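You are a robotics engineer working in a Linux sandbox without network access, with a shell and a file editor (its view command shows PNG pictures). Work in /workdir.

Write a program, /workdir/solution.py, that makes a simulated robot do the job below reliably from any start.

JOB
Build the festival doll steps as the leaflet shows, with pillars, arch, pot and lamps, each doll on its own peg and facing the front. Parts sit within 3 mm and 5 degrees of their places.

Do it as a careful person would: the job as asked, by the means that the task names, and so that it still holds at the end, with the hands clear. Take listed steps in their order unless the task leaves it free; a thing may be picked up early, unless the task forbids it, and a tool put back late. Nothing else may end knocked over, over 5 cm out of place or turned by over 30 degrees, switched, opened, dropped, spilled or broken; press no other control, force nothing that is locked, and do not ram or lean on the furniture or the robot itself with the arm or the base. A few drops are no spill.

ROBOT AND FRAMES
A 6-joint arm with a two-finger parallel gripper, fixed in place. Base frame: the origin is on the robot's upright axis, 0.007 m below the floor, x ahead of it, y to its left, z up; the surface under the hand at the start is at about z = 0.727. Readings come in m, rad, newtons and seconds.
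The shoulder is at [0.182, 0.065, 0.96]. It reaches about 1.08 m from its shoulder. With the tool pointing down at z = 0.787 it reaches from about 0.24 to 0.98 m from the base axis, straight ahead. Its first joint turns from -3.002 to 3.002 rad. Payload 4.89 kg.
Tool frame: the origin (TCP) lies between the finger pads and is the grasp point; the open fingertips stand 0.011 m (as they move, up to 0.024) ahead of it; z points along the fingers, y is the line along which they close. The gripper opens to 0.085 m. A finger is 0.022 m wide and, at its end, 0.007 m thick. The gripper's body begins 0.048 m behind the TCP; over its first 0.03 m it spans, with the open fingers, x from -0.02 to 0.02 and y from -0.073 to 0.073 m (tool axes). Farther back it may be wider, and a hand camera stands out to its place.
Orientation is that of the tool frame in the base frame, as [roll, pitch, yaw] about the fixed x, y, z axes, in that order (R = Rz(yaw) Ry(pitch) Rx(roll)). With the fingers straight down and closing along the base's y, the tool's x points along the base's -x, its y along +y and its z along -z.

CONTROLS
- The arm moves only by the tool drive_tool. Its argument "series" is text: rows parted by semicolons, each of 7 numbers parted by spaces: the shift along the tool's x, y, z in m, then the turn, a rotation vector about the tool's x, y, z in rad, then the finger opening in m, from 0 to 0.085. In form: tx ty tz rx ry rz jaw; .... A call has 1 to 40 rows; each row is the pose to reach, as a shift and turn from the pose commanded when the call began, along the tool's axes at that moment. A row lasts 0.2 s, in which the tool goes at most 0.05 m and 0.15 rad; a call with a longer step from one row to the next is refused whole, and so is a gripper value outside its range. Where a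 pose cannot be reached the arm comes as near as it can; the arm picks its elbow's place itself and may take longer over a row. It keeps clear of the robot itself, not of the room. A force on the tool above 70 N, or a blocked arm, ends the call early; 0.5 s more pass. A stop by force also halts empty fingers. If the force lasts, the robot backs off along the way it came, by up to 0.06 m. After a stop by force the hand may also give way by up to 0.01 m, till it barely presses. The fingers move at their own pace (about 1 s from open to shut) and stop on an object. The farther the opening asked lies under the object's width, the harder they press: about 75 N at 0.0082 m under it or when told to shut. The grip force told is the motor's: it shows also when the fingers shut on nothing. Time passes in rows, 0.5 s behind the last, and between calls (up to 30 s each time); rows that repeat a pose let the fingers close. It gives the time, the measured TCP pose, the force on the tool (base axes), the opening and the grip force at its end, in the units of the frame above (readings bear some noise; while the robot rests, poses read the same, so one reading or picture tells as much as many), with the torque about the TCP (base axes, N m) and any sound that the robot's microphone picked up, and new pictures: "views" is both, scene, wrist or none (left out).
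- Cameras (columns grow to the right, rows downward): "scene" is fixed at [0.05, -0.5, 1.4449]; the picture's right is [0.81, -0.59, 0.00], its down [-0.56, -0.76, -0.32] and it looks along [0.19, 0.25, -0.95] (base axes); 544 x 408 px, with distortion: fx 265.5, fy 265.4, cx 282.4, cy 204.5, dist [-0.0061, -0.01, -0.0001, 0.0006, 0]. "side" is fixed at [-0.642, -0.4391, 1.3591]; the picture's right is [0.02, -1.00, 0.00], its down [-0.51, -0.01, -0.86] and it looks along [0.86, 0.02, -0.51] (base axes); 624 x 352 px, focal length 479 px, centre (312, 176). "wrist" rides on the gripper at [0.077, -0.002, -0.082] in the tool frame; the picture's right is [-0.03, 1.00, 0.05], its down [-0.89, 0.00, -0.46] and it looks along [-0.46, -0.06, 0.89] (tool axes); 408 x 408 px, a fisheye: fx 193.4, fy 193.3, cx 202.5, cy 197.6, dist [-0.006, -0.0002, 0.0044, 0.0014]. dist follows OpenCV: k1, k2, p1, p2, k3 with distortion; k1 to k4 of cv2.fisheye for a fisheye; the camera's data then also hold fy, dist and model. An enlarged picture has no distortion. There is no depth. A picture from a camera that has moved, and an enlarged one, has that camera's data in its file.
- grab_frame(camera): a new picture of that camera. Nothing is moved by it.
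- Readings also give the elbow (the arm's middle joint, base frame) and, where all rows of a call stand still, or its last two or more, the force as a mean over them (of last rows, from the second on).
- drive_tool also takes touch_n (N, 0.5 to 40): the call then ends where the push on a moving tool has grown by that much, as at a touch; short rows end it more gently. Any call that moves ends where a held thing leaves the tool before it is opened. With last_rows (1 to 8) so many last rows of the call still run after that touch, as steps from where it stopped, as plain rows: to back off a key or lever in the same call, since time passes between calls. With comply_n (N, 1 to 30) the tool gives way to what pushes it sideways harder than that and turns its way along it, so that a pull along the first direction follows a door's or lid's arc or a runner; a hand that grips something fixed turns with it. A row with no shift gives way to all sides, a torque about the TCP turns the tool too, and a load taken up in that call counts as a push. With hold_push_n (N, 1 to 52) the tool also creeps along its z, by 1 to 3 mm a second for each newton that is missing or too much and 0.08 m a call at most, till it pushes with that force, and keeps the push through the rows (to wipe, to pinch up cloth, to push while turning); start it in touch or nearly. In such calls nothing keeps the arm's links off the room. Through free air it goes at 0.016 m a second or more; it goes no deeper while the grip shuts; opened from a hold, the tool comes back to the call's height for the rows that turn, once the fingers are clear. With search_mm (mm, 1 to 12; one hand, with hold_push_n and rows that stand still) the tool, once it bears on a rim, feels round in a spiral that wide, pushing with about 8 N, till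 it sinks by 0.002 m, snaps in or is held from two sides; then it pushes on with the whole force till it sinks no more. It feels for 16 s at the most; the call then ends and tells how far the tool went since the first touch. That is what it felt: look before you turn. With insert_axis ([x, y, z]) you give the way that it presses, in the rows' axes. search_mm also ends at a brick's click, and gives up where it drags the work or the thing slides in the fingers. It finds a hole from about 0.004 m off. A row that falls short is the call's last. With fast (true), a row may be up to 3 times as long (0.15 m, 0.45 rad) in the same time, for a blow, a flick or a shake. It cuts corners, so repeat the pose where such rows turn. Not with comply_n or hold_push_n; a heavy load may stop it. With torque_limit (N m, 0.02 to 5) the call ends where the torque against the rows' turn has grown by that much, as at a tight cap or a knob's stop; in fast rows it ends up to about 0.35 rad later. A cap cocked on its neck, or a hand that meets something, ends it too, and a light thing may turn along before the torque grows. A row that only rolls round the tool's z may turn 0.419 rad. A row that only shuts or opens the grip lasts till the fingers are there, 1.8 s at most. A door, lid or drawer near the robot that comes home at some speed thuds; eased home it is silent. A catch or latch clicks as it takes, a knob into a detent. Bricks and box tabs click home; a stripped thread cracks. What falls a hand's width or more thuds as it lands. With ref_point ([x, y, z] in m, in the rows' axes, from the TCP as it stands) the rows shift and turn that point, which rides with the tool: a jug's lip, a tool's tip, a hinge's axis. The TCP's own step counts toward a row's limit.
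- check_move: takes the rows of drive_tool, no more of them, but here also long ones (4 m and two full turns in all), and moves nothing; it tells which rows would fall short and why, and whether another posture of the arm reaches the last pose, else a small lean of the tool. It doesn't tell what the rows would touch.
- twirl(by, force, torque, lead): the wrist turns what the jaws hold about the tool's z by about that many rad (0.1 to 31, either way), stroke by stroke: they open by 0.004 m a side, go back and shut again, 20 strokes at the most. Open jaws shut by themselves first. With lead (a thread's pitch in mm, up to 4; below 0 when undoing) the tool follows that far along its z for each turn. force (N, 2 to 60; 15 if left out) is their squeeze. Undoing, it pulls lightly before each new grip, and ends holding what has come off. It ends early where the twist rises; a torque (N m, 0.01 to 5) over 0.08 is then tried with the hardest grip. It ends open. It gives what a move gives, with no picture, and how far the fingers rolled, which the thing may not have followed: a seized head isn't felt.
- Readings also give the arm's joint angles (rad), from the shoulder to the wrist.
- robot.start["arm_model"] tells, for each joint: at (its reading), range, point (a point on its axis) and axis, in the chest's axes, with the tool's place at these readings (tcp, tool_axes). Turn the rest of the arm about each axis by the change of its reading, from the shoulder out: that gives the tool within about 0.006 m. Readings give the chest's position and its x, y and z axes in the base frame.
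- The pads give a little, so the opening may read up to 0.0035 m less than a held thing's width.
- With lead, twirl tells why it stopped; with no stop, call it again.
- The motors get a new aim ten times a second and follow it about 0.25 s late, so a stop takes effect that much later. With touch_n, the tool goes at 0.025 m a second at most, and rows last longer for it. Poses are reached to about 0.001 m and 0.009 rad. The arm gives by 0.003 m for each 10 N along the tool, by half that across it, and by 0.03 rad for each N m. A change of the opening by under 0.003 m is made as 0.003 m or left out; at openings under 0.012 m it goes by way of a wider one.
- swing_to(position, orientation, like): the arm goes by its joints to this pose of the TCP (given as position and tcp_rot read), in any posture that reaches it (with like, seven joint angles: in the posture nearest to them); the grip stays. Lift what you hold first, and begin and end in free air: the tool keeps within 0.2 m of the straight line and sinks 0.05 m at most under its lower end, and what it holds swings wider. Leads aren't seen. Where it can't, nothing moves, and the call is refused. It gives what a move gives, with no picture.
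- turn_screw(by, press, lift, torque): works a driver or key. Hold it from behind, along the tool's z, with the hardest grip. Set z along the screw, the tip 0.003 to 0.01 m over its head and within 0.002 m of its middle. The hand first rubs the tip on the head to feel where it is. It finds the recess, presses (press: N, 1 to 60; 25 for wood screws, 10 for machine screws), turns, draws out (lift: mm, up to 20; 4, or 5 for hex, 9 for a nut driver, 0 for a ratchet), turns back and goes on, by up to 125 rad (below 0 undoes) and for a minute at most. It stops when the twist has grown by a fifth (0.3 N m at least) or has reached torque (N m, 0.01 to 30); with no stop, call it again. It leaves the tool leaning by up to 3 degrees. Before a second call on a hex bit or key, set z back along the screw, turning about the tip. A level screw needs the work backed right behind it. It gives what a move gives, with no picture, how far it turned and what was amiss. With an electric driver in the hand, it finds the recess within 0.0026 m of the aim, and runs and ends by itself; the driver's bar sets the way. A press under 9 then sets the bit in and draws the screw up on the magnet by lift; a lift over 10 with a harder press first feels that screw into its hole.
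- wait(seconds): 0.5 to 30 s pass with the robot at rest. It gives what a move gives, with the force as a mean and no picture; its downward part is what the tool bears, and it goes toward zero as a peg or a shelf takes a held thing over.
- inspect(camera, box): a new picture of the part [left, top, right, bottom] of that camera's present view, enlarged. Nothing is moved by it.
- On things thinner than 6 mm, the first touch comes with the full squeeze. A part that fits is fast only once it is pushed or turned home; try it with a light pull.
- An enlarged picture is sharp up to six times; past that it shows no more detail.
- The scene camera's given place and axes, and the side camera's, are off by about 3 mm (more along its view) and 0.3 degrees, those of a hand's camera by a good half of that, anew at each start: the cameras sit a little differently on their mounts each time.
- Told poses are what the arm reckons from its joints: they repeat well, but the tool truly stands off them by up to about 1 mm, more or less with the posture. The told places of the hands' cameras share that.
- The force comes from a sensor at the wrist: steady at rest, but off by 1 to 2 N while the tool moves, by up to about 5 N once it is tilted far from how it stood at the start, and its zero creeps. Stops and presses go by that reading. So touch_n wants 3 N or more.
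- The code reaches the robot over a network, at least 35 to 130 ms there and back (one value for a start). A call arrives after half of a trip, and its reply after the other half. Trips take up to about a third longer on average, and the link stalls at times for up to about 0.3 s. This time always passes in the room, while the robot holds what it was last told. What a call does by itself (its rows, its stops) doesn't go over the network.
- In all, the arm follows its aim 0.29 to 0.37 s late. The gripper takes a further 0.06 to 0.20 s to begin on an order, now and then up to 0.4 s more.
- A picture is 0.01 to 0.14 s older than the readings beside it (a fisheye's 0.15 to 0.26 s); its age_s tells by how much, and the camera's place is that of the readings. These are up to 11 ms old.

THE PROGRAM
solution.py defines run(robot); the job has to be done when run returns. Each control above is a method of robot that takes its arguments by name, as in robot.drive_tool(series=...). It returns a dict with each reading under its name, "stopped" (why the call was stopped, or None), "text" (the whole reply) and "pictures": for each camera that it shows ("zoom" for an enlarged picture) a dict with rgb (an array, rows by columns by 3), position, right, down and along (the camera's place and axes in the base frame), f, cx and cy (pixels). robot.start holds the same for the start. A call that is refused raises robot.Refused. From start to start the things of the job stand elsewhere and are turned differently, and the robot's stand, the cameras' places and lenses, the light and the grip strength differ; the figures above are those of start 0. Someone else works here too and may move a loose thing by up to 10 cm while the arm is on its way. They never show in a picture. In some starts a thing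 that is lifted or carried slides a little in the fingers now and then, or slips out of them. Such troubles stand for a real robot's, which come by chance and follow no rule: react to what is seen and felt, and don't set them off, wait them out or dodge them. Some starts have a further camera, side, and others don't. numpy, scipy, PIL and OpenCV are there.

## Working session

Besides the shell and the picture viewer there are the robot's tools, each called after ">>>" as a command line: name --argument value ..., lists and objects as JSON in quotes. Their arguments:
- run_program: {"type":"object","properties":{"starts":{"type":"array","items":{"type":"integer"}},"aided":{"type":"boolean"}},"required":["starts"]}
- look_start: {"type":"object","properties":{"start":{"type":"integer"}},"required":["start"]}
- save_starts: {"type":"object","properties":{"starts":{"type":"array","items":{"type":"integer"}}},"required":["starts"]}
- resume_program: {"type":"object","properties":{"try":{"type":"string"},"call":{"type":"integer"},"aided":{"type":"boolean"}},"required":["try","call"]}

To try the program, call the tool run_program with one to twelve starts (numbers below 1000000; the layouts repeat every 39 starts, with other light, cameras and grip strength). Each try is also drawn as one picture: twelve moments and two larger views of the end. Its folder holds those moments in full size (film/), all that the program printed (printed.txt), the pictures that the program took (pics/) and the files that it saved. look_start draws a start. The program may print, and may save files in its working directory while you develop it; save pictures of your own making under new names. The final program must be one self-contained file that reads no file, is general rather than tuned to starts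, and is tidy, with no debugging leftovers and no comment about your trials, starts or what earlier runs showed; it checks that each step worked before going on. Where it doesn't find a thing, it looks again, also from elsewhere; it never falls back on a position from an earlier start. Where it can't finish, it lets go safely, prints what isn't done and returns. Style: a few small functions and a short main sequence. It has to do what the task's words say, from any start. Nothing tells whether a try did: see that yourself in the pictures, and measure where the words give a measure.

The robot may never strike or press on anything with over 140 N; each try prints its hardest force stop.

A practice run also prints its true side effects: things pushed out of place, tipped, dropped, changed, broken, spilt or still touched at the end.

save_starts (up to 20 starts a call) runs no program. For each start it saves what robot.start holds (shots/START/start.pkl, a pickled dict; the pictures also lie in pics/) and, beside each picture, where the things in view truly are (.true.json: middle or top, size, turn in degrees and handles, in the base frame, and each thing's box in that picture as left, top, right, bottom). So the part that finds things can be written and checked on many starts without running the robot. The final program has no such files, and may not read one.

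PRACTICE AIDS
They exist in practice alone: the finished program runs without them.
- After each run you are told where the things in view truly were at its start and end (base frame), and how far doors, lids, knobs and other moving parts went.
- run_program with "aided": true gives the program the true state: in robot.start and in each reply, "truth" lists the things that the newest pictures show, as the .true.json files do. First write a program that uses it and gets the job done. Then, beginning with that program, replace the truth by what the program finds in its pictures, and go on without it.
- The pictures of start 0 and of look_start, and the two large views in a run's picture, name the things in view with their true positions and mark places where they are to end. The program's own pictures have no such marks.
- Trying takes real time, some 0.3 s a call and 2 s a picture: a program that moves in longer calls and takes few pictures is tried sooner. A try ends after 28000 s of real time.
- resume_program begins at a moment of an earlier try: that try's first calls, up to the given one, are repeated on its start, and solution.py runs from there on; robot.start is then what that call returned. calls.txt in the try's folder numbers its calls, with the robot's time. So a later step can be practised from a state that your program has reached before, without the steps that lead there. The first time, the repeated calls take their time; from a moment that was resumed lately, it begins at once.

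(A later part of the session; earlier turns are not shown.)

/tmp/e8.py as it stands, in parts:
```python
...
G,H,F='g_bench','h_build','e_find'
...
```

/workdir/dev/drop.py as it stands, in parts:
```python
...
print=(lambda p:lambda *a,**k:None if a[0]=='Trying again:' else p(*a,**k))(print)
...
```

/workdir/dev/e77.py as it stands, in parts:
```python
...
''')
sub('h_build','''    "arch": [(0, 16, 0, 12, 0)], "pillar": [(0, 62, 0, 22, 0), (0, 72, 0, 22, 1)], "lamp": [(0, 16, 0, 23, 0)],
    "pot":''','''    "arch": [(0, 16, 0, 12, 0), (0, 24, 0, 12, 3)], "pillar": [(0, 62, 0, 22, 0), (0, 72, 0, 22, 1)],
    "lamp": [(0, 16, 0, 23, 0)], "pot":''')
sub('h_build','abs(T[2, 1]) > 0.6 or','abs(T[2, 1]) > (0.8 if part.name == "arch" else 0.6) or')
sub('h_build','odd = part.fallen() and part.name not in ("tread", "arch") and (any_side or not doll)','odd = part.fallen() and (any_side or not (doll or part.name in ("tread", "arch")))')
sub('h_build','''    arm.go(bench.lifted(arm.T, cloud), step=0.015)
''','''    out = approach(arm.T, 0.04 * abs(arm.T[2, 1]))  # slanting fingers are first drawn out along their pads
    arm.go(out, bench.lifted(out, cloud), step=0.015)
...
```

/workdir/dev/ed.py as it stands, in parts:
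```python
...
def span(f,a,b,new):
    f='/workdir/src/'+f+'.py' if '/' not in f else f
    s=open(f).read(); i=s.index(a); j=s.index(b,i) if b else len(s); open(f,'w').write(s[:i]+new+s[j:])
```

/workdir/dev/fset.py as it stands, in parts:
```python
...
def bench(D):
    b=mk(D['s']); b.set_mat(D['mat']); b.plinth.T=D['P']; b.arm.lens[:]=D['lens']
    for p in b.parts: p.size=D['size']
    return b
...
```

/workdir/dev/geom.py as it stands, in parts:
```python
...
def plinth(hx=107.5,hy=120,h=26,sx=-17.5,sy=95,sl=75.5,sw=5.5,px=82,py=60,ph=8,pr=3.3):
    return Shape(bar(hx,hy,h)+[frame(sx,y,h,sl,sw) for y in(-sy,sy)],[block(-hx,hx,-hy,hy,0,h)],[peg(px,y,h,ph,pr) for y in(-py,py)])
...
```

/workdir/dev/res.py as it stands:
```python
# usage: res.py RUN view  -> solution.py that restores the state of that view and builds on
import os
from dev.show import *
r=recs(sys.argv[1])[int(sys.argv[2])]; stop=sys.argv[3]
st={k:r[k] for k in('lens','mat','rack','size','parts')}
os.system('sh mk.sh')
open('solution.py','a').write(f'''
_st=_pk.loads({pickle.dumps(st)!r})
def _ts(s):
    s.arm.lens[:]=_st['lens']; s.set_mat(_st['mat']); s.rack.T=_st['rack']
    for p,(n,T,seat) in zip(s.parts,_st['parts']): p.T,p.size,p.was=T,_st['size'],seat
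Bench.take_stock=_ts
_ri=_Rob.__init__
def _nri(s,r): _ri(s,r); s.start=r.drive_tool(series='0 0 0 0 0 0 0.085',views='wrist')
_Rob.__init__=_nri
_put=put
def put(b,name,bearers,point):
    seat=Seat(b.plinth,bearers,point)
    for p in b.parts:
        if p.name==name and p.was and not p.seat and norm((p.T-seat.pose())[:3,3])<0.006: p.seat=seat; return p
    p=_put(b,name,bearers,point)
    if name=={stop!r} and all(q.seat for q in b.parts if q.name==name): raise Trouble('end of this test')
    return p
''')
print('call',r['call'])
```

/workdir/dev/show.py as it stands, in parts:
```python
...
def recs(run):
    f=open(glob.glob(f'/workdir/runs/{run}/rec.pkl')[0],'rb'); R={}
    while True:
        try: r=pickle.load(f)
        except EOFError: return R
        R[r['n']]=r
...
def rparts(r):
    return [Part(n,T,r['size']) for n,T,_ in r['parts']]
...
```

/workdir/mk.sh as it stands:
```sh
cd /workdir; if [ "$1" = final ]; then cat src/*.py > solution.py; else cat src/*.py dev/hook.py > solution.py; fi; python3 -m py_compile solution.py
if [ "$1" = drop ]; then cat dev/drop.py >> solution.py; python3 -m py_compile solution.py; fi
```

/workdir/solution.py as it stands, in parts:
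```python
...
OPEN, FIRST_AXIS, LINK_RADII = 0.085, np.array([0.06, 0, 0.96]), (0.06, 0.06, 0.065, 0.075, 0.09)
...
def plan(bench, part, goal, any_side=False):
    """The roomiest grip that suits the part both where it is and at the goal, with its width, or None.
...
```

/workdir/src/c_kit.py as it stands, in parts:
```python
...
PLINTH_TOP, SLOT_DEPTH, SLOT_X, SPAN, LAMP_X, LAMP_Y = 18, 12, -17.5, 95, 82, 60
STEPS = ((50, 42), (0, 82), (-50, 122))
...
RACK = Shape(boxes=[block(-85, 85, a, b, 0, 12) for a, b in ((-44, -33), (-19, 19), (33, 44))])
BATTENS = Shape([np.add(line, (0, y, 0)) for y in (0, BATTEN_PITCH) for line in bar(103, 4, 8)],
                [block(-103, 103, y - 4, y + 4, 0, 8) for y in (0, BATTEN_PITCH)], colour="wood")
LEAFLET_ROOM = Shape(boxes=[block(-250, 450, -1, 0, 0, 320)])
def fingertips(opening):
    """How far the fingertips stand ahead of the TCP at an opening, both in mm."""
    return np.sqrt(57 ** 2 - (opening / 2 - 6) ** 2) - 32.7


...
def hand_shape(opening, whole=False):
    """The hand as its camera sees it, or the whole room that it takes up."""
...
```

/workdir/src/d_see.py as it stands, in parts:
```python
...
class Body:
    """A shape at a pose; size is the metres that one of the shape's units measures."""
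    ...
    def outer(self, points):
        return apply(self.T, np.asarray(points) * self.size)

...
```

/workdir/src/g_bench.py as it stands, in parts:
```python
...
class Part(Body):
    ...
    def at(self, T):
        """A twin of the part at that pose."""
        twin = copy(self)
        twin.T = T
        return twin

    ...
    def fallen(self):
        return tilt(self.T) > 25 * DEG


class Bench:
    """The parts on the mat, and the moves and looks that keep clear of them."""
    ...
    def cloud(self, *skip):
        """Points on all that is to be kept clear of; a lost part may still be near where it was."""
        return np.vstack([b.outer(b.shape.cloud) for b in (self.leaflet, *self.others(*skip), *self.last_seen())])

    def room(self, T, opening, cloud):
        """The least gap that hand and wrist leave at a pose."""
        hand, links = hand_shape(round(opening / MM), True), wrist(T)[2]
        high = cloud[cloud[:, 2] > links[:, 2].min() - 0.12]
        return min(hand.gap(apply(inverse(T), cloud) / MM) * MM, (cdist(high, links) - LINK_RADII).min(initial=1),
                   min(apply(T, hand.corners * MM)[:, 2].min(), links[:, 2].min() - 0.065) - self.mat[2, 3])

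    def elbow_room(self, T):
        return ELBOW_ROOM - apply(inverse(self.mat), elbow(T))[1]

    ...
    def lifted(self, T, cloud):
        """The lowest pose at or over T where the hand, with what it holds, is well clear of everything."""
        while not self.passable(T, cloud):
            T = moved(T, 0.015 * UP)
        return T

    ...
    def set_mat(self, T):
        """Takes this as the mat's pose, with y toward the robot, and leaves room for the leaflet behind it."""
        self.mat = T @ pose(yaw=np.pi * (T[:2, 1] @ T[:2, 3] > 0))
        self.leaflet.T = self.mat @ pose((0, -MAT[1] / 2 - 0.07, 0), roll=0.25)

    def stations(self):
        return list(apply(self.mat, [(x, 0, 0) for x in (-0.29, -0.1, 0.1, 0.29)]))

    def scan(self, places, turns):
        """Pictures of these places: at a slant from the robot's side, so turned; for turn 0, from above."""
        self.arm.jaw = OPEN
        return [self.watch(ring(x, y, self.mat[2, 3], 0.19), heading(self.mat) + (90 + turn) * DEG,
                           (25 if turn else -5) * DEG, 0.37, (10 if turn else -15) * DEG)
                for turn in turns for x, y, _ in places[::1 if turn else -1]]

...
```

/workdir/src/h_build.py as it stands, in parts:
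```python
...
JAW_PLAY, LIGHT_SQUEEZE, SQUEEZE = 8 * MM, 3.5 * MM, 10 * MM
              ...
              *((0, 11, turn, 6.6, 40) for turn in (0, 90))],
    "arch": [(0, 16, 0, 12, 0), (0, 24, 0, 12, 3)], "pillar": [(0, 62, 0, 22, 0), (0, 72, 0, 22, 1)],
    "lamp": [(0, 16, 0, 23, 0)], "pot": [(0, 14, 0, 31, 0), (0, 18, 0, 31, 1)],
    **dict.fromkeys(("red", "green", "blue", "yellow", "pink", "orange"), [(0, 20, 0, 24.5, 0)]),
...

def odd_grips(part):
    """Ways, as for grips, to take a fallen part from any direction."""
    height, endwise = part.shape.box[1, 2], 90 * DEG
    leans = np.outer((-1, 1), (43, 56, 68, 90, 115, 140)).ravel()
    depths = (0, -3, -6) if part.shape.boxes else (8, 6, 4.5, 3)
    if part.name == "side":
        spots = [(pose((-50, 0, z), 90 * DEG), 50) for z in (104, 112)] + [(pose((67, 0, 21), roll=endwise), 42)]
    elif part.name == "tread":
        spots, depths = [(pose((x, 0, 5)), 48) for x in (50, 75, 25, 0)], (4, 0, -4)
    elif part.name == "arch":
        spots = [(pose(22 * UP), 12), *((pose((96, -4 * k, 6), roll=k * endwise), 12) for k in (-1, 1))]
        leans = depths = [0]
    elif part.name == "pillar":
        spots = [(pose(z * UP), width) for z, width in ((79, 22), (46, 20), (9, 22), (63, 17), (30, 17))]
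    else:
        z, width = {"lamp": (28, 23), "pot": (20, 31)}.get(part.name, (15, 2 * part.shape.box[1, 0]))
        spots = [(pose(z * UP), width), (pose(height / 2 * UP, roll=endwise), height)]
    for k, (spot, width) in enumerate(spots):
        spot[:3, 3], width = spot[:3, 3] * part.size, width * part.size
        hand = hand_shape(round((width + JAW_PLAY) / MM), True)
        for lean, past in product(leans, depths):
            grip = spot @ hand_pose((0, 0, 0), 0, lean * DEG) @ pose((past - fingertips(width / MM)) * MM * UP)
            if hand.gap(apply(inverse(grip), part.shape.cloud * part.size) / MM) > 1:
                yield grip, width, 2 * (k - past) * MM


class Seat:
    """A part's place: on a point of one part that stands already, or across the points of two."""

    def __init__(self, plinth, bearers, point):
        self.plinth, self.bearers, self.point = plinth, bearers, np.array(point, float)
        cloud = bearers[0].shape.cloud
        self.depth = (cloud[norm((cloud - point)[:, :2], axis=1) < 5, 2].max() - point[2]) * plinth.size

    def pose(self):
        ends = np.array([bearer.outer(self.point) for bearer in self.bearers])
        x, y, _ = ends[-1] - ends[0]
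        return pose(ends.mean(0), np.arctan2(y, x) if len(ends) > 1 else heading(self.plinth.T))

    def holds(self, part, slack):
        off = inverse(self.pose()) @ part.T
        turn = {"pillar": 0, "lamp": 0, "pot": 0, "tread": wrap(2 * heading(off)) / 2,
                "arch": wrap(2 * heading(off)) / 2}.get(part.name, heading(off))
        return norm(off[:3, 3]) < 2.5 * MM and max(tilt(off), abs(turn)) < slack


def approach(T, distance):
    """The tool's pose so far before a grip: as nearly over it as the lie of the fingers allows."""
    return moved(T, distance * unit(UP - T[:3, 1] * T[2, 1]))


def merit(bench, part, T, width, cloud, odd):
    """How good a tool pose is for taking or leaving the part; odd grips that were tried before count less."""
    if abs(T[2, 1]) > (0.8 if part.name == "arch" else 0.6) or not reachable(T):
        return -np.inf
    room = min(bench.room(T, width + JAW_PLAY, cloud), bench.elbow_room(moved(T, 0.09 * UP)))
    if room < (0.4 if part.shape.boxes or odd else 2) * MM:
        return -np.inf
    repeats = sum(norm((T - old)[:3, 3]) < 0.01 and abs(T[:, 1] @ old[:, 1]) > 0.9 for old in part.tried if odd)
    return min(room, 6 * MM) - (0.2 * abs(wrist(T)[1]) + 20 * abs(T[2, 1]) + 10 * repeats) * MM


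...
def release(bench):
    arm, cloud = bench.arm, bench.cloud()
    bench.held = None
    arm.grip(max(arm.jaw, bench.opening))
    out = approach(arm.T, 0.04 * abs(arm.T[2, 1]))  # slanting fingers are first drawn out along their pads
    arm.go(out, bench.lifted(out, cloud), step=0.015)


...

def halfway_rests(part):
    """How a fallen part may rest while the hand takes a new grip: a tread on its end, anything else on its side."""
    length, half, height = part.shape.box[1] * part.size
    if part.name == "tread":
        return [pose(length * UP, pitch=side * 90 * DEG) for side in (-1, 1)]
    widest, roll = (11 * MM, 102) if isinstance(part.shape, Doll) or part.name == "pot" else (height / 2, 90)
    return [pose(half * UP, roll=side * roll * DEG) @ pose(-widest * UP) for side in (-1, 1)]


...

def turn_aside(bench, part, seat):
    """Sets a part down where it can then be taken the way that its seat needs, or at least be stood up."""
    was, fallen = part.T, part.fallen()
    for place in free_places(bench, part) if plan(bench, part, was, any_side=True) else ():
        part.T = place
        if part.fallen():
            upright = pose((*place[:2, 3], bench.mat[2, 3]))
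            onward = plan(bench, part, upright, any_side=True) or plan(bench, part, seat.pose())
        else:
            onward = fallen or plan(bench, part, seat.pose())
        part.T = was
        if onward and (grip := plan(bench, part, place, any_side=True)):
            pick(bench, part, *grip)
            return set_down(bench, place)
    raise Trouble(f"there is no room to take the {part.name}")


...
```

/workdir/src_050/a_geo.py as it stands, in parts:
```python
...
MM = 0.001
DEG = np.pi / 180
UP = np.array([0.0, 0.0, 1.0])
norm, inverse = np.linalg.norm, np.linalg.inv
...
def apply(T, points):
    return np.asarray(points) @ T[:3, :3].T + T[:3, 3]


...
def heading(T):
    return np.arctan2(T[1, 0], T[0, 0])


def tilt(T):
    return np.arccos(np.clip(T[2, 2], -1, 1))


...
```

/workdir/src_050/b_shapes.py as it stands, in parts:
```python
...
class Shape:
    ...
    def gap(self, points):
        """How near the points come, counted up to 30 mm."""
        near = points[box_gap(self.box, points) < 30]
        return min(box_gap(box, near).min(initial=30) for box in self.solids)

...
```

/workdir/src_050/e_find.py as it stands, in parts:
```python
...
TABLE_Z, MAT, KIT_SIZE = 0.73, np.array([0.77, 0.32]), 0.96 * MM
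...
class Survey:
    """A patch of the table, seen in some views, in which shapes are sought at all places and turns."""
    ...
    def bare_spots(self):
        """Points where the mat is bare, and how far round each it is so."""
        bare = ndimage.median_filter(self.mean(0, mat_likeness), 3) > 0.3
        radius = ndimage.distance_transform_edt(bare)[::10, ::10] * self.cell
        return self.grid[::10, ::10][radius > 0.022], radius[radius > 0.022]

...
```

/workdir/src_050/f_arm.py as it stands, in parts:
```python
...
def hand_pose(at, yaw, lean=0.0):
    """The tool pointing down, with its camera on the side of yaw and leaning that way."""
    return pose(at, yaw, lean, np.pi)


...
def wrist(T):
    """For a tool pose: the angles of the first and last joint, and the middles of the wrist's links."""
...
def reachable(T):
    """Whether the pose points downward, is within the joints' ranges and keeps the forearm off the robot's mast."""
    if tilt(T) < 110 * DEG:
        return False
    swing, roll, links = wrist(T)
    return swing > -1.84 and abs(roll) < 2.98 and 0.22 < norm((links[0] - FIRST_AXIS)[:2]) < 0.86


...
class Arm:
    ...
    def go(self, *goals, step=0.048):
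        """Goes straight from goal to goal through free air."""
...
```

```bash
cd /workdir && grep -v "SEATED\|pillar\|follow_pl" runs/053_start241/log.txt | grep -v "battens.*q0.[0-5]" | cut -c1-130 | head -24
```

```text
3/745   fit examine arch [2] q0.86 [-0.7 -0.9 0.3][-0.2 0.3 0.0]
6/748   fit examine arch [2, 3] q0.81 [0.3 2.3 -1.1][0.6 0.6 1.1]
44/794   fit find_battens ? [13, 14, 15] q0.70 [0.8 0.8 0.0][0.0 0.0 0.3]
44/794   fit find_battens ? [13, 14, 15] q0.91 [0.3 -0.3 0.0][0.0 0.0 0.2]
44/794   fit find_battens ? [13, 14, 15] q0.68 [-0.6 2.3 0.0][0.0 0.0 0.2]
44/794   fit find_battens ? [13, 14, 15] q0.63 [0.1 3.0 0.0][0.0 0.0 0.2]
44/794   fit find_battens ? [13, 14, 15] q0.66 [-0.0 2.7 0.0][0.0 0.0 0.2]
44/794   fit find_battens ? [13, 14, 15] q0.65 [-0.1 0.4 0.0][0.0 0.0 -0.8]
48/794   ! check_move {'would fall short': "row 13, 14, 15 (row 13: the arm would meet the robot's body; short by 0.023 m and 0.0 
52/794 PICK arch turn_aside yaw 0 lean -0 [89 -28 6] room 10.7
55/803   fit pick arch [16] q0.88 [-0.7 1.2 0.0][-0.0 0.0 -0.0]
61/818   width 12.1
63/823   ! drive_tool {'stopped': 'stopped in row 19: the held thing left the tool; the commanded pose is now the measured one', '
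63/823 TROUBLE the part slipped out of the fingers drive<go<travel<set_down<turn_aside
82/848 SEARCH [17] arch[0.297 -0.628 0.739] tilt 97 m1.70
106/893   fit examine arch [29] q0.91 [-1.0 -1.6 0.2][-0.0 -0.1 -0.3]
109/896   fit examine arch [29, 30] q0.92 [0.6 1.2 -0.3][0.1 0.1 0.4]
147/942   fit find_battens ? [40, 41, 42] q0.70 [0.7 -0.7 0.0][0.0 0.0 0.2]
147/942   fit find_battens ? [40, 41, 42] q0.91 [0.3 -0.3 0.0][0.0 0.0 0.2]
147/942   fit find_battens ? [40, 41, 42] q0.69 [-1.6 2.3 0.0][0.0 0.0 0.2]
155/942 TROUBLE there is no room to take the arch turn_aside<bring<put<put<build
183/982   fit examine arch [50] q0.91 [-0.6 -1.0 0.3][-0.1 -0.1 -0.4]
186/985   fit examine arch [50, 51] q0.92 [0.6 1.0 -0.2][0.1 0.1 0.4]
224/1032   fit find_battens ? [61, 62, 63] q0.70 [0.7 -0.7 0.0][0.0 0.0 0.2]
```

```bash
cd /workdir && sed -n '/^147.942/,/^155.942/p' runs/053_start241/log.txt | grep -v battens | cut -c1-200; cat > dev/t64.py <<'E'
from dev.show import *
r=recs(sys.argv[1])[int(sys.argv[2])]; b=Bench.__new__(Bench); b.parts=rparts(r); b.held=None; b.rack=Body(RACK,r['rack']); b.battens=Body(BATTENS); b.leaflet=Body(LEAFLET_ROOM); b.set_mat(r['mat'])
p=[p for p in b.parts if p.fallen()][0]; print((inverse(b.mat)@p.T).round(3)[:3])
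for g,w,c in odd_grips(p):
    for yaw in(0,np.pi):
        T=p.T@pose(yaw=yaw)@g
        if tilt(T)>2: print(reachable(T),np.round(wrist(T)[:2],2),round(b.room(T,w+JAW_PLAY,b.cloud(p)),4),round(b.elbow_room(T),3))
E
./py dev/t64.py 053_start241 31
```

```text
155/942 TROUBLE there is no room to take the arch turn_aside<bring<put<put<build
[[ 0.618  0.051  0.784 -0.402]
 [ 0.783 -0.131 -0.608 -0.157]
 [ 0.071  0.99  -0.121  0.007]]
True [-1.39 -0.06] 0.014 0.439
False [-1.38  3.1 ] 0.0013 0.52
```

```bash
cd /workdir && cat > dev/e80.py <<'E'
from dev.ed import *
sub('h_build','''        spots = [(pose(22 * UP), 12), *((pose((96, -4 * k, 6), roll=k * endwise), 12) for k in (-1, 1))]
        leans = depths = [0]
''','''        ends = [(pose((x, -4 * k, 6), roll=k * endwise), 12) for x in (-96, 96) for k in (-1, 1)]
        spots, leans, depths = [(pose(22 * UP), 12), *ends], [0], [0]
''')
E
python3 -m dev.e80; ./py dev/res.py 053_start241 30 arch
```

```text
call 109
```

```bash
cd /workdir && head -3 runs/053_start241/calls.txt; grep -n "inspect" runs/053_start241/calls.txt | grep " 89[56]"
```

```text
1 0.1 s grab_frame
2 0.4 s check_move
3 4.3 s drive_tool
565:565 896.5 s inspect
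```

>>> resume_program --try "053_start241" --call 565 --aided true

```text
start 241: the program ran to its end; ended at 1506 s after 461 calls; force stops 0; side effects: none; picture: runs/054_start241/film.png
truly, at the start (base frame, m): doll steps plinth middle [0.42, -0.211, 0.747], turned -124.0 degrees; white stepped side middle [0.544, -0.136, 0.804], turned 52.0 degrees; white stepped side middle [0.573, -0.099, 0.804], turned 52.0 degrees; red tread middle [0.152, -0.34, 0.75], turned 46.0 degrees; red tread middle [0.214, -0.377, 0.75], turned 46.0 degrees; red tread middle [0.267, -0.437, 0.75], turned 34.0 degrees; gold pillar middle [0.439, -0.037, 0.779], turned 6.0 degrees; gold pillar middle [0.437, 0.005, 0.779], turned 24.0 degrees; green arch middle [0.327, -0.482, 0.756], turned 52.0 degrees; white doll middle [0.5, 0.136, 0.757], turned 54.0 degrees; orange doll middle [0.47, 0.092, 0.76], turned 77.0 degrees; purple doll middle [0.456, 0.052, 0.757], turned 176.0 degrees; blue doll middle [0.633, 0.049, 0.762], turned 32.0 degrees; pink doll middle [0.673, -0.032, 0.761], turned 135.0 degrees; yellow doll middle [0.511, 0.019, 0.762], turned 36.0 degrees; red doll middle [0.647, -0.074, 0.766], turned 172.0 degrees
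truly, at the end (base frame, m): doll steps plinth middle [0.42, -0.211, 0.747], turned -124.0 degrees; white stepped side middle [0.384, -0.293, 0.81], turned -124.0 degrees; white stepped side middle [0.484, -0.148, 0.81], turned -124.0 degrees; red tread middle [0.395, -0.194, 0.787], turned -124.0 degrees; red tread middle [0.473, -0.247, 0.861], turned 55.0 degrees; red tread middle [0.434, -0.22, 0.824], turned 56.0 degrees; gold pillar middle [0.422, -0.319, 0.907], turned -22.0 degrees; gold pillar middle [0.522, -0.174, 0.907], turned 28.0 degrees; green arch middle [0.242, -0.334, 0.748], turned 142.0 degrees; white doll middle [0.5, 0.136, 0.757], turned 54.0 degrees; orange doll middle [0.47, 0.092, 0.76], turned 77.0 degrees; purple doll middle [0.456, 0.052, 0.757], turned 176.0 degrees; blue doll middle [0.633, 0.049, 0.762], turned 32.0 degrees; pink doll middle [0.673, -0.032, 0.761], turned 135.0 degrees; yellow doll middle [0.511, 0.019, 0.762], turned 36.0 degrees; red doll middle [0.501, -0.205, 0.894], turned -125.0 degrees
Trying again: the arch is not where it was
Trying again: the part slipped out of the fingers
Trying again: the arch is not where it was
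Trying again: there is no room to take the arch
Trying again: there is no room to take the arch
Not finished: there is no room to take the arch. Not in place: arch, lamp, lamp, blue, yellow, pink, orange, white, purple
real 652 s, cpu 65 s, 126 views
```

```bash
cd /workdir && grep -v "SEATED [^a]\|examine pillar\|follow_pl\|battens" runs/054_start241/log.txt | cut -c1-130 | head -30
```

```text
3/902   fit examine arch [2] q0.05 [1.8 0.8 0.6][-1.6 -0.1 -0.3]
3/902 TROUBLE the arch is not where it was examine<bring<put<put<build
22/926 SEARCH [3] arch[0.217 -0.523 0.744] tilt 90 m1.81
46/969   fit examine arch [15] q0.92 [-0.6 0.8 -0.6][-0.5 0.4 0.5]
49/973   fit examine arch [15, 16] q0.87 [-0.0 -1.0 0.7][0.3 -0.5 -0.7]
91/1019   ! check_move {'would fall short': "row 21, 22, 23, 24, 25, 26, 27, 28, 29, 30, 31, 32, 33, 34, 35, 36, 37 (row 21: the a
93/1019   ! check_move {'would fall short': "row 13, 14, 15 (row 13: the arm would meet the robot's body; short by 0.025 m and 0.0
97/1019 PICK arch turn_aside yaw -180 lean -0 [89 -28 6] room 19.8
100/1027   fit pick arch [29] q0.89 [0.4 1.1 0.0][0.0 0.0 0.0]
106/1041   width 12.1
108/1045   ! drive_tool {'stopped': 'stopped in row 15: the held thing left the tool; the commanded pose is now the measured one',
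108/1045 TROUBLE the part slipped out of the fingers drive<go<travel<set_down<turn_aside
127/1072 SEARCH [30] arch[0.203 -0.394 0.745] tilt 101 m1.37
151/1116   fit examine arch [42] q0.93 [-0.1 0.7 -0.7][-0.3 -0.2 -0.6]
154/1119   fit examine arch [42, 43] q0.78 [0.2 -0.1 0.4][0.3 0.3 0.7]
196/1165   ! check_move {'would fall short': "row 21, 22, 23, 24, 25, 26, 27, 28, 29, 30, 31, 32, 33, 34, 35, 36, 37 (row 21: the 
198/1165   ! check_move {'would fall short': "row 13, 14, 15 (row 13: the arm would meet the robot's body; short by 0.025 m and 0.
202/1165 PICK arch turn_aside yaw -180 lean -0 [89 -28 6] room 4.6
205/1173   fit pick arch [56] q0.60 [-0.1 -1.6 0.0][0.0 -0.0 -0.4]
209/1185   width 12.1
212/1189   hold arch [57] q0 0.92 qz 0.95 qf 0.95 final q0.95 [-0.7 -0.2 2.8] [-0.3 -0.1 -0.0]
215/1197   feel set_down -22.0 went [0.3 -0.4 -12.8] F [-0.1 0.1 1.0]
220/1204   fit examine arch [58] q0.21 [-0.2 0.9 0.6][-0.3 -0.1 -3.8]
220/1204 TROUBLE the arch is not where it was examine<bring<put<put<build
239/1229 SEARCH [59] arch[0.242 -0.336 0.747] tilt 89 m1.50
263/1272   fit examine arch [71] q0.91 [0.1 0.6 -0.8][-1.0 -0.1 -0.3]
266/1275   fit examine arch [71, 72] q0.91 [0.1 0.6 -0.1][-0.1 -0.1 -0.2]
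308/1321 TROUBLE there is no room to take the arch turn_aside<bring<put<put<build
336/1359   fit examine arch [92] q0.91 [-0.2 -0.5 0.6][0.1 0.1 0.1]
339/1362   fit examine arch [92, 93] q0.93 [-0.1 -0.4 0.1][0.4 0.1 0.2]
```

```bash
cd /workdir && python3 -m dev.show 054_start241 56n 57n 58 72r
```

```text
(no output)
```

View /workdir/v/a.png

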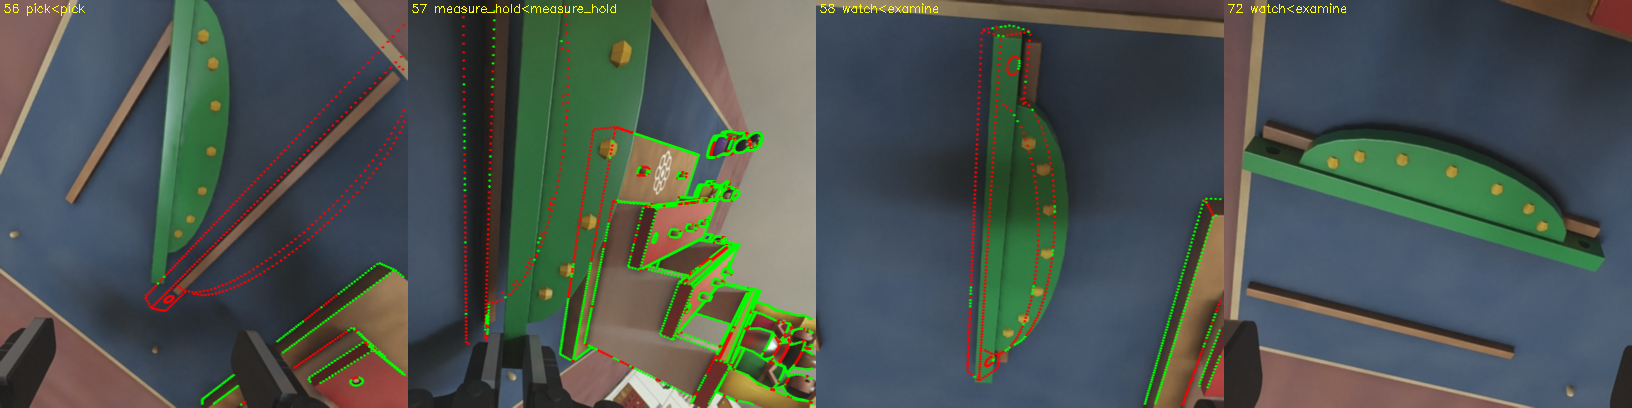

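```bash
cd /workdir && cp src_050/c_kit.py src_050/d_see.py src_050/g_bench.py src/ && cat > dev/e81.py <<'E'
from dev.ed import *
span('h_build','def odd_grips(','class Seat','''def odd_grips(part):
    """Ways, as for grips, to take a fallen part from any direction."""
    height, endwise = part.shape.box[1, 2], 90 * DEG
    if part.name == "side":
        spots = [(pose((-50, 0, z), 90 * DEG), 50) for z in (104, 112)] + [(pose((67, 0, 21), roll=endwise), 42)]
    elif part.name == "tread":
        spots = [(pose((x, 0, 5)), 48) for x in (50, 75, 25, 0)]
    elif part.name == "arch":
        spots = [(pose(23 * UP, roll=k * endwise), 46 if k else 12) for k in (0, -1, 1)]
    elif part.name == "pillar":
        spots = [(pose(z * UP), width) for z, width in ((79, 22), (46, 20), (9, 22), (63, 17), (30, 17))]
    else:
        z, width = {"lamp": (28, 23), "pot": (20, 31)}.get(part.name, (15, 2 * part.shape.box[1, 0]))
        spots = [(pose(z * UP), width), (pose(height / 2 * UP, roll=endwise), height)]
    for k, (spot, width) in enumerate(spots):
        spot[:3, 3], width = spot[:3, 3] * part.size, width * part.size
        hand = hand_shape(round((width + JAW_PLAY) / MM), True)
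        for lean in np.outer((-1, 1), (43, 56, 68, 90, 115, 140)).flat:
            for past in (0, -3, -6) if part.shape.boxes else (8, 6, 4.5, 3):
                grip = spot @ hand_pose((0, 0, 0), 0, lean * DEG) @ pose((past - fingertips(width / MM)) * MM * UP)
                if hand.gap(apply(inverse(grip), part.shape.cloud * part.size) / MM) > 1:
                    yield grip, width, 2 * (k - past) * MM


''')
sub('h_build','''    "arch": [(0, 16, 0, 12, 0), (0, 24, 0, 12, 3)], "pillar": [(0, 62, 0, 22, 0), (0, 72, 0, 22, 1)],
    "lamp": [(0, 16, 0, 23, 0)], "pot":''','''    "arch": [(0, 16, 0, 12, 0)], "pillar": [(0, 62, 0, 22, 0), (0, 72, 0, 22, 1)], "lamp": [(0, 16, 0, 23, 0)],
    "pot":''')
sub('h_build','abs(T[2, 1]) > (0.8 if part.name == "arch" else 0.6) or','abs(T[2, 1]) > 0.6 or')
sub('h_build','''    out = approach(arm.T, 0.04 * abs(arm.T[2, 1]))  # slanting fingers are first drawn out along their pads
    arm.go(out, bench.lifted(out, cloud), step=0.015)
''','''    arm.go(bench.lifted(arm.T, cloud), step=0.015)
''')
span('h_build','def halfway_rests(','def turn_aside(','''def halfway_places(bench, part, spots):
    """Where a fallen part may rest while the hand takes a new grip.

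    The arch stands on end with its crest against the bottom tread, a tread stands on end, anything else lies.
    """
    length, half, height = part.shape.box[1] * part.size
    if part.name == "arch":
        return [pose(bench.plinth.outer(np.array([SLOT_X + STEPS[0][0] + 8, k * 149, 0])) + length * UP,
                     heading(bench.plinth.T) - k * 90 * DEG, 90 * DEG) for k in (-1, 1)]
    if part.name == "tread":
        rests = [pose(length * UP, pitch=k * 90 * DEG) for k in (-1, 1)]
    else:
        widest, roll = (11 * MM, 102) if isinstance(part.shape, Doll) or part.name == "pot" else (height / 2, 90)
        rests = [pose(half * UP, roll=k * roll * DEG) @ pose(-widest * UP) for k in (-1, 1)]
    return [spot @ rest for spot in spots for rest in rests]


def free_places(bench, part):
    """Poses for the part on the bare mat, the roomiest and nearest first: upright, then for a fallen part halfway."""
    bare, radius = Survey(bench.scan(bench.stations(), [0]), bench.mat, MAT + 0.02).bare_spots()
    cloud = bench.cloud(part)
    room = np.minimum(cdist(bare[:, :2], cloud[:, :2]).min(1), 0.09) + np.minimum(radius, 0.05)
    worth = room - 0.05 * norm(bare - part.T[:3, 3], axis=1)
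    points = []
    for point in bare[np.argsort(-worth)]:
        if all(norm(point - other) > 0.05 for other in points):
            points.append(point)
    spots = [pose(point, heading(bench.mat) + yaw * DEG) for point in points[:4] for yaw in (45, 90, 0, 135, -45, -90)]
    for place in spots + (halfway_places(bench, part, spots) if part.fallen() else []):
        propped = part.name == "arch" and part.at(place).fallen()
        near = bench.cloud(part, *(p for p in bench.parts if p.seat)) if propped else cloud
        if part.shape.gap(apply(inverse(place), near) / part.size) > 8:
            yield place


''')
E
python3 -m dev.e81; awk 'length>120' src/*.py; ./py dev/res.py 050_start241 107 arch
```

```text
call 455
```

>>> resume_program --try "050_start241" --call 455

```text
start 241: the program ran to its end; ended at 907 s after 123 calls; force stops 0; side effects: golu arch was dropped, not set down; picture: runs/055_start241/film.png
truly, at the start (base frame, m): doll steps plinth middle [0.42, -0.211, 0.747], turned -124.0 degrees; white stepped side middle [0.544, -0.136, 0.804], turned 52.0 degrees; white stepped side middle [0.573, -0.099, 0.804], turned 52.0 degrees; red tread middle [0.152, -0.34, 0.75], turned 46.0 degrees; red tread middle [0.214, -0.377, 0.75], turned 46.0 degrees; red tread middle [0.267, -0.437, 0.75], turned 34.0 degrees; gold pillar middle [0.439, -0.037, 0.779], turned 6.0 degrees; gold pillar middle [0.437, 0.005, 0.779], turned 24.0 degrees; green arch middle [0.327, -0.482, 0.756], turned 52.0 degrees; white doll middle [0.5, 0.136, 0.757], turned 54.0 degrees; orange doll middle [0.47, 0.092, 0.76], turned 77.0 degrees; purple doll middle [0.456, 0.052, 0.757], turned 176.0 degrees; blue doll middle [0.633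, 0.049, 0.762], turned 32.0 degrees; pink doll middle [0.673, -0.032, 0.761], turned 135.0 degrees; yellow doll middle [0.511, 0.019, 0.762], turned 36.0 degrees; red doll middle [0.647, -0.074, 0.766], turned 172.0 degrees
truly, at the end (base frame, m): doll steps plinth middle [0.42, -0.211, 0.747], turned -124.0 degrees; white stepped side middle [0.384, -0.293, 0.81], turned -124.0 degrees; white stepped side middle [0.484, -0.148, 0.81], turned -124.0 degrees; red tread middle [0.395, -0.194, 0.787], turned -125.0 degrees; red tread middle [0.472, -0.247, 0.861], turned 55.0 degrees; red tread middle [0.434, -0.22, 0.824], turned 56.0 degrees; gold pillar middle [0.422, -0.319, 0.907], turned -22.0 degrees; gold pillar middle [0.522, -0.174, 0.907], turned 28.0 degrees; green arch middle [0.344, -0.497, 0.742], turned 42.0 degrees; white doll middle [0.5, 0.136, 0.757], turned 54.0 degrees; orange doll middle [0.47, 0.092, 0.76], turned 77.0 degrees; purple doll middle [0.456, 0.052, 0.757], turned 176.0 degrees; blue doll middle [0.633, 0.049, 0.762], turned 32.0 degrees; pink doll middle [0.673, -0.032, 0.761], turned 135.0 degrees; yellow doll middle [0.511, 0.019, 0.762], turned 36.0 degrees; red doll middle [0.501, -0.205, 0.894], turned -125.0 degrees
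Trying again: there is no room to take the arch
Trying again: there is no room to take the arch
Not finished: there is no room to take the arch. Not in place: arch, lamp, lamp, blue, yellow, pink, orange, white, purple
real 160 s, cpu 34 s, 33 views
```

```bash
cd /workdir && grep -v "SEATED [^a]\|examine pillar\|follow_pl\|check_move" runs/055_start241/log.txt | cut -c1-130 | head -34
```

```text
3/745   fit examine arch [2] q0.85 [-0.7 -0.9 0.1][-0.2 0.3 0.1]
6/748   fit examine arch [2, 3] q0.80 [0.2 2.2 -1.0][0.6 0.5 1.0]
22/764 TROUBLE there is no room to take the arch turn_aside<bring<put<put<build
50/808   fit examine arch [15] q0.84 [0.5 -1.0 1.4][-0.3 -0.7 -1.0]
53/811   fit examine arch [15, 16] q0.83 [-0.4 0.7 -0.7][0.1 0.6 0.8]
69/827 TROUBLE there is no room to take the arch turn_aside<bring<put<put<build
97/871   fit examine arch [28] q0.83 [0.5 -1.0 0.5][-0.1 -0.7 -0.8]
100/874   fit examine arch [28, 29] q0.84 [-0.7 0.7 -0.6][0.1 0.7 0.9]
116/889 TROUBLE there is no room to take the arch turn_aside<bring<put<put<build
```

```bash
cd /workdir && grep check_move runs/055_start241/log.txt | cut -c1-150 | head -3; cat > dev/t64.py <<'E'
from dev.show import *
import types
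def load(run,n):
    r=recs(run)[n]; b=Bench.__new__(Bench); b.parts=rparts(r); b.plinth=b.parts[0]; b.held=None; b.rack=Body(RACK,r['rack']); b.leaflet=Body(LEAFLET_ROOM); b.set_mat(r['mat'])
    for p,x in zip(b.parts,r['parts']): p.seat=x[2]
    b.arm=types.SimpleNamespace(in_reach=lambda *a:[True]); return b
if __name__=='__main__':
    b=load(sys.argv[1],int(sys.argv[2])); p=[p for p in b.parts if p.fallen()][0]; cl=b.cloud(p)
    H=halfway_places(b,p,[])
    print([p.shape.gap(apply(inverse(h),b.cloud(p,*(q for q in b.parts if q.seat)))/p.size) for h in H])
    for g,w,c in odd_grips(p):
        m=[[merit(b,p,P@pose(yaw=yaw)@g,w,cl,True)/MM for yaw in(0,np.pi)] for P in [p.T]+H]
        if np.max(m)>-99: print(round(w/MM),g[:3,2].round(2),g[2,1].round(),round(c/MM),np.max(m,1).round(1))
E
./py dev/t64.py 055_start241 5
```

```text
[np.float64(3.941387059720954), np.float64(15.269061417401616)]
11 [ 0.68 -0.   -0.73] 0.0 0 [-inf  5.6  5.7]
11 [ 0.68 -0.   -0.73] 0.0 6 [-inf  5.6  5.7]
11 [ 0.68 -0.   -0.73] 0.0 12 [-inf  5.6  5.7]
11 [ 0.83 -0.   -0.56] 0.0 0 [-inf  5.6  5.7]
11 [ 0.83 -0.   -0.56] 0.0 6 [-inf  5.6  5.7]
11 [ 0.83 -0.   -0.56] 0.0 12 [-inf  5.6  5.7]
11 [ 0.93 -0.   -0.37] 0.0 0 [-inf  5.6  5.8]
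11 [ 0.93 -0.   -0.37] 0.0 6 [-inf  5.6  5.8]
11 [ 0.93 -0.   -0.37] 0.0 12 [-inf  5.6  5.8]
11 [ 0.64 -0.    0.77] -0.0 0 [-inf  5.8  5.9]
11 [ 0.64 -0.    0.77] -0.0 6 [-inf  5.8  5.9]
11 [ 0.64 -0.    0.77] -0.0 12 [-inf  5.8  5.9]
11 [-0.68 -0.   -0.73] 0.0 0 [-inf  5.8  5.7]
11 [-0.68 -0.   -0.73] 0.0 6 [-inf  5.8  5.7]
11 [-0.68 -0.   -0.73] 0.0 12 [-inf  5.8  5.7]
11 [-0.83 -0.   -0.56] 0.0 0 [-inf  5.8  5.6]
11 [-0.83 -0.   -0.56] 0.0 6 [-inf  5.8  5.6]
11 [-0.83 -0.   -0.56] 0.0 12 [-inf  5.8  5.6]
11 [-0.93 -0.   -0.37] 0.0 0 [-inf  5.7  5.6]
11 [-0.93 -0.   -0.37] 0.0 6 [-inf  5.7  5.6]
11 [-0.93 -0.   -0.37] 0.0 12 [-inf  5.7  5.6]
11 [-0.64 -0.    0.77] -0.0 0 [-inf  5.5  5.5]
11 [-0.64 -0.    0.77] -0.0 6 [-inf  5.5  5.5]
11 [-0.64 -0.    0.77] -0.0 12 [-inf  5.5  5.5]
43 [ 0.68 -0.73 -0.  ] 1.0 14 [ 0.1 -inf -inf]
43 [ 0.83 -0.56 -0.  ] 1.0 2 [-inf -inf  5.8]
43 [ 0.83 -0.56 -0.  ] 1.0 8 [-inf -inf  5.8]
43 [ 0.83 -0.56 -0.  ] 1.0 14 [-inf -inf  5.8]
43 [-0.91  0.42  0.  ] 1.0 8 [-inf -inf  5.8]
43 [-0.91  0.42  0.  ] 1.0 14 [-inf -inf  5.8]
43 [-0.64  0.77  0.  ] 1.0 14 [ 0.8 -inf -inf]
43 [ 0.68  0.73 -0.  ] -1.0 4 [-inf   6. -inf]
43 [ 0.68  0.73 -0.  ] -1.0 10 [-inf   6. -inf]
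43 [ 0.68  0.73 -0.  ] -1.0 16 [-inf   6. -inf]
43 [ 0.83  0.56 -0.  ] -1.0 4 [-inf   6. -inf]
43 [ 0.83  0.56 -0.  ] -1.0 10 [-inf   6. -inf]
43 [ 0.83  0.56 -0.  ] -1.0 16 [-inf   6. -inf]
43 [ 0.91 -0.42 -0.  ] -1.0 10 [-inf -inf  5.5]
43 [ 0.91 -0.42 -0.  ] -1.0 16 [-inf -inf  5.5]
43 [ 0.64 -0.77  0.  ] -1.0 16 [ 0.4 -inf -inf]
43 [-0.68  0.73 -0.  ] -1.0 16 [-0.3 -inf -inf]
43 [-0.83  0.56 -0.  ] -1.0 4 [-inf -inf  5.5]
43 [-0.83  0.56 -0.  ] -1.0 10 [-inf -inf  5.5]
43 [-0.83  0.56 -0.  ] -1.0 16 [-inf -inf  5.5]
43 [-0.91 -0.42 -0.  ] -1.0 10 [-inf   6. -inf]
43 [-0.91 -0.42 -0.  ] -1.0 16 [-inf   6. -inf]
43 [-0.64 -0.77  0.  ] -1.0 4 [-inf   6. -inf]
43 [-0.64 -0.77  0.  ] -1.0 10 [-inf   6. -inf]
43 [-0.64 -0.77  0.  ] -1.0 16 [-inf   6. -inf]
```

```bash
cd /workdir && cat > dev/e82.py <<'E'
from dev.ed import *
sub('h_build','''        return [pose(bench.plinth.outer(np.array([SLOT_X + STEPS[0][0] + 8, k * 149, 0])) + length * UP,
                     heading(bench.plinth.T) - k * 90 * DEG, 90 * DEG) for k in (-1, 1)]
''','''        return [bench.plinth.T @ pose(np.multiply((SLOT_X + STEPS[0][0] + 8, k * 110, 108), part.size), turn)
                @ pose((0, k * (39 + 6 * abs(turn)) * part.size, 0), -k * 90 * DEG, 90 * DEG)
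                for turn in np.radians((0, -20, 20, -35, 35)) for k in (-1, 1)]
''')
sub('h_build','for past in (0, -3, -6) if part','for past in (0, -3, -6, -9) if part')
E
python3 -m dev.e82; sh mk.sh final; cat > dev/t65.py <<'E'
from dev.t64 import *
import solution as S
rng=np.random.default_rng(0)
for run in sorted(glob.glob('runs/050_start*'))+sorted(glob.glob('runs/049_start2[23]*')):
    run=run[5:]; R=recs(run); n=max(n for n,r in R.items() if not [x for x in r['parts'] if x[0]=='arch'][0][2] and r['held'] is None and r['by'].startswith('pick')); del R
    b=load(run,n); b.arm.in_reach=lambda *G:[norm((wrist(G[-1])[2][0]-FIRST_AXIS)[:2])>0.27]
    p=[p for p in b.parts if p.name=='arch'][0]; T0=p.T; near=b.cloud(p,*(q for q in b.parts if q.seat))
    H=[(i,h) for i,h in enumerate(halfway_places(b,p,[])) if p.shape.gap(apply(inverse(h),near)/p.size)>8]; ok=[]
    for i,h in H:
        p.T=h
        if plan(b,p,T0,any_side=True): ok.append((i,h))
    res=[]
    for t in range(4):
        p.T=T0@pose(yaw=rng.normal()*.3+np.pi*(t%2))@pose((0,0.01,9*p.size),roll=-94*DEG); was=p.T; g=[]
        for i,h in ok:
            p.T=was
            if plan(b,p,h,any_side=True): g.append(i)
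        res.append(g)
    print(run,[i for i,_ in H],[i for i,_ in ok],res)
E
time ./py dev/t65.py
```

```text
050_start132 [1, 3, 5, 7, 9] [1, 3, 5, 7, 9] [[7], [1, 3, 5, 7, 9], [7], [1, 3, 5, 7, 9]]
050_start234 [1, 3, 5, 7, 9] [] [[], [], [], []]
050_start235 [0, 2, 4, 6, 8] [0, 2, 4, 6] [[], [], [], []]
050_start236 [1, 3, 5, 7, 8, 9] [1, 3, 5, 7, 8, 9] [[8], [7], [8], []]
050_start237 [1, 3, 5, 7, 8, 9] [1, 3, 5, 7, 8, 9] [[5, 8, 9], [3, 7, 8], [5, 8, 9], [3, 8]]
050_start238 [1, 3, 5, 7, 9] [1, 3, 5, 7, 9] [[7], [], [7], []]
050_start239 [1, 3, 5, 7, 9] [1, 3, 5, 9] [[], [3], [1, 3, 5, 9], [3]]
050_start240 [0, 1, 2, 3, 4, 5, 6, 7, 8, 9] [0, 1, 2, 3, 4, 5, 6, 7, 8, 9] [[1, 3, 4, 5, 7, 8, 9], [0, 2, 3, 4, 6, 7, 8], [1, 3, 4, 5, 7, 8, 9], [0, 2, 3, 4, 6, 7, 8]]
050_start241 [1, 3, 4, 5, 7, 8, 9] [1, 3, 4, 5, 7, 8, 9] [[5, 8, 9], [7], [5, 8, 9], [7]]
050_start242 [1, 3, 5, 7, 9] [1, 3, 5, 9] [[3, 5, 9], [], [], [5, 9]]
050_start243 [1, 3, 5, 7, 8, 9] [1, 3, 5, 7, 8, 9] [[1, 3, 5, 7, 8, 9], [1, 3, 5, 7, 8, 9], [], [1, 3, 5, 7, 8, 9]]
050_start244 [1, 3, 5, 7, 9] [1, 3, 5, 7, 9] [[], [7], [], []]
049_start223 [1, 3, 5, 7, 9] [1, 3, 5, 7, 9] [[7], [], [], [7]]
049_start229 [1, 3, 4, 5, 7, 8, 9] [1, 3, 4, 5, 7, 8, 9] [[8], [7], [8], [7]]
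real	3m31.137s
user	3m29.858s
sys	0m0.487s
```

```bash
cd /workdir && ./py dev/res.py 050_start241 107 arch
```

```text
call 455
```

>>> resume_program --try "050_start241" --call 455

```text
start 241: the program ran to its end; ended at 1212 s after 311 calls; force stops 0; side effects: none; picture: runs/056_start241/film.png
truly, at the start (base frame, m): doll steps plinth middle [0.42, -0.211, 0.747], turned -124.0 degrees; white stepped side middle [0.544, -0.136, 0.804], turned 52.0 degrees; white stepped side middle [0.573, -0.099, 0.804], turned 52.0 degrees; red tread middle [0.152, -0.34, 0.75], turned 46.0 degrees; red tread middle [0.214, -0.377, 0.75], turned 46.0 degrees; red tread middle [0.267, -0.437, 0.75], turned 34.0 degrees; gold pillar middle [0.439, -0.037, 0.779], turned 6.0 degrees; gold pillar middle [0.437, 0.005, 0.779], turned 24.0 degrees; green arch middle [0.327, -0.482, 0.756], turned 52.0 degrees; white doll middle [0.5, 0.136, 0.757], turned 54.0 degrees; orange doll middle [0.47, 0.092, 0.76], turned 77.0 degrees; purple doll middle [0.456, 0.052, 0.757], turned 176.0 degrees; blue doll middle [0.633, 0.049, 0.762], turned 32.0 degrees; pink doll middle [0.673, -0.032, 0.761], turned 135.0 degrees; yellow doll middle [0.511, 0.019, 0.762], turned 36.0 degrees; red doll middle [0.647, -0.074, 0.766], turned 172.0 degrees
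truly, at the end (base frame, m): doll steps plinth middle [0.42, -0.211, 0.747], turned -124.0 degrees; white stepped side middle [0.384, -0.293, 0.81], turned -124.0 degrees; white stepped side middle [0.484, -0.148, 0.81], turned -124.0 degrees; red tread middle [0.395, -0.194, 0.787], turned -124.0 degrees; red tread middle [0.473, -0.247, 0.861], turned 55.0 degrees; red tread middle [0.434, -0.22, 0.824], turned 56.0 degrees; gold pillar middle [0.422, -0.319, 0.907], turned -27.0 degrees; gold pillar middle [0.522, -0.174, 0.907], turned 28.0 degrees; green arch middle [0.472, -0.246, 0.965], turned 55.0 degrees; white doll middle [0.5, 0.136, 0.757], turned 54.0 degrees; orange doll middle [0.47, 0.092, 0.76], turned 77.0 degrees; purple doll middle [0.456, 0.052, 0.757], turned 176.0 degrees; blue doll middle [0.633, 0.049, 0.762], turned 32.0 degrees; pink doll middle [0.673, -0.032, 0.761], turned 135.0 degrees; yellow doll middle [0.511, 0.019, 0.762], turned 36.0 degrees; red doll middle [0.501, -0.205, 0.894], turned -125.0 degrees
Trying again: the arm fell short of its goal
Trying again: the arch is not where it was
Not finished: end of this test. Not in place: lamp, lamp, blue, yellow, pink, orange, white, purple
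real 550 s, cpu 78 s, 61 views
```

```bash
cd /workdir && grep -v "SEATED [^a]\|examine pillar\|follow_pl\|check_move" runs/056_start241/log.txt | cut -c1-130 | head -34
```

```text
3/745   fit examine arch [2] q0.85 [-0.7 -0.9 0.1][-0.3 0.3 0.1]
6/748   fit examine arch [2, 3] q0.82 [0.2 2.3 -1.1][0.6 0.6 1.0]
38/765 PICK arch turn_aside yaw 56 lean -0 [-26 17 21] room 0.9
41/789   fit pick arch [8] q0.77 [-0.1 -0.5 0.0][-0.0 -0.0 0.2]
47/803   width 45.4
50/811   hold arch [9] q0 0.30 qz 0.46 qf 0.70 final q0.70 [17.5 -0.3 2.1] [1.5 15.6 -0.5]
51/814   ! drive_tool {'out of reach, approached as far as the arm can': "row 3 (row 3: the arm would meet the robot's body; short
51/814 TROUBLE the arm fell short of its goal go<settle<set_down<turn_aside<bring
55/823   hold arch [10] q0 0.62 qz 0.65 qf 0.87 final q0.87 [-8.3 0.9 -0.2] [-0.0 7.1 1.2]
58/830   feel set_down -22.0 went [-0.1 0.4 -9.4] F [0.0 -0.1 0.4]
87/867   fit examine arch [18] q0.84 [-4.3 -3.0 1.8][-0.3 -1.5 -0.9]
90/870   fit examine arch [18, 19] q0.81 [-0.4 1.0 -0.9][0.2 0.7 1.0]
122/886 PICK arch turn_aside yaw 56 lean -0 [-26 17 21] room 1.0
125/908   fit pick arch [24] q0.68 [0.0 -0.3 0.0][-0.0 0.0 0.1]
131/923   width 45.4
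134/931   hold arch [25] q0 0.34 qz 0.40 qf 0.63 final q0.63 [7.6 -0.0 -5.2] [2.8 13.1 1.2]
138/940   ! drive_tool {'out of reach, approached as far as the arm can': "row 14 (row 14: the arm would meet the robot's body; sh
143/949   fit examine arch [26] q0.27 [-1.6 2.4 0.7][-2.3 -1.9 3.6]
143/949 TROUBLE the arch is not where it was examine<bring<put<put<build
162/974 SEARCH [27] arch[0.312 -0.291 0.793] tilt 117 m1.81
186/1018   fit examine arch [39] q0.90 [-0.4 -1.6 -0.5][-4.1 0.0 -0.3]
189/1022   fit examine arch [39, 40] q0.84 [-0.3 2.6 0.6][4.4 0.0 0.4]
217/1037 PICK arch turn_aside yaw 43 lean -0 [-21 23 21] room 0.5
220/1056   fit pick arch [45] q0.84 [-1.2 1.4 -0.0][0.0 0.0 -0.3]
224/1067   width 45.4
227/1076   hold arch [46] q0 0.86 qz 0.87 qf 0.89 final q0.86 [-0.0 0.0 2.2] [0.6 0.2 0.4]
230/1084   feel set_down -22.0 went [0.1 -0.2 -12.1] F [0.5 0.2 0.8]
235/1092   fit examine arch [47] q0.95 [0.1 1.1 1.6][0.4 0.9 0.1]
238/1095   fit examine arch [47, 48] q0.85 [-1.1 0.9 0.0][-0.0 -0.0 -0.1]
254/1111 PICK arch turn_aside yaw 0 lean -68 [-23 0 30] room 2.1
257/1118   fit pick arch [53] q0.85 [-0.1 -0.2 0.0][0.0 -0.0 0.2]
263/1134   width 12.1
267/1145   hold arch [54] q0 0.88 qz 0.89 qf 0.89 final q0.88 [-0.1 0.0 -0.3] [0.1 0.2 0.1]
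269/1151   feel set_down -22.0 went [-0.1 0.0 -12.7] F [0.4 -0.2 1.1]
```

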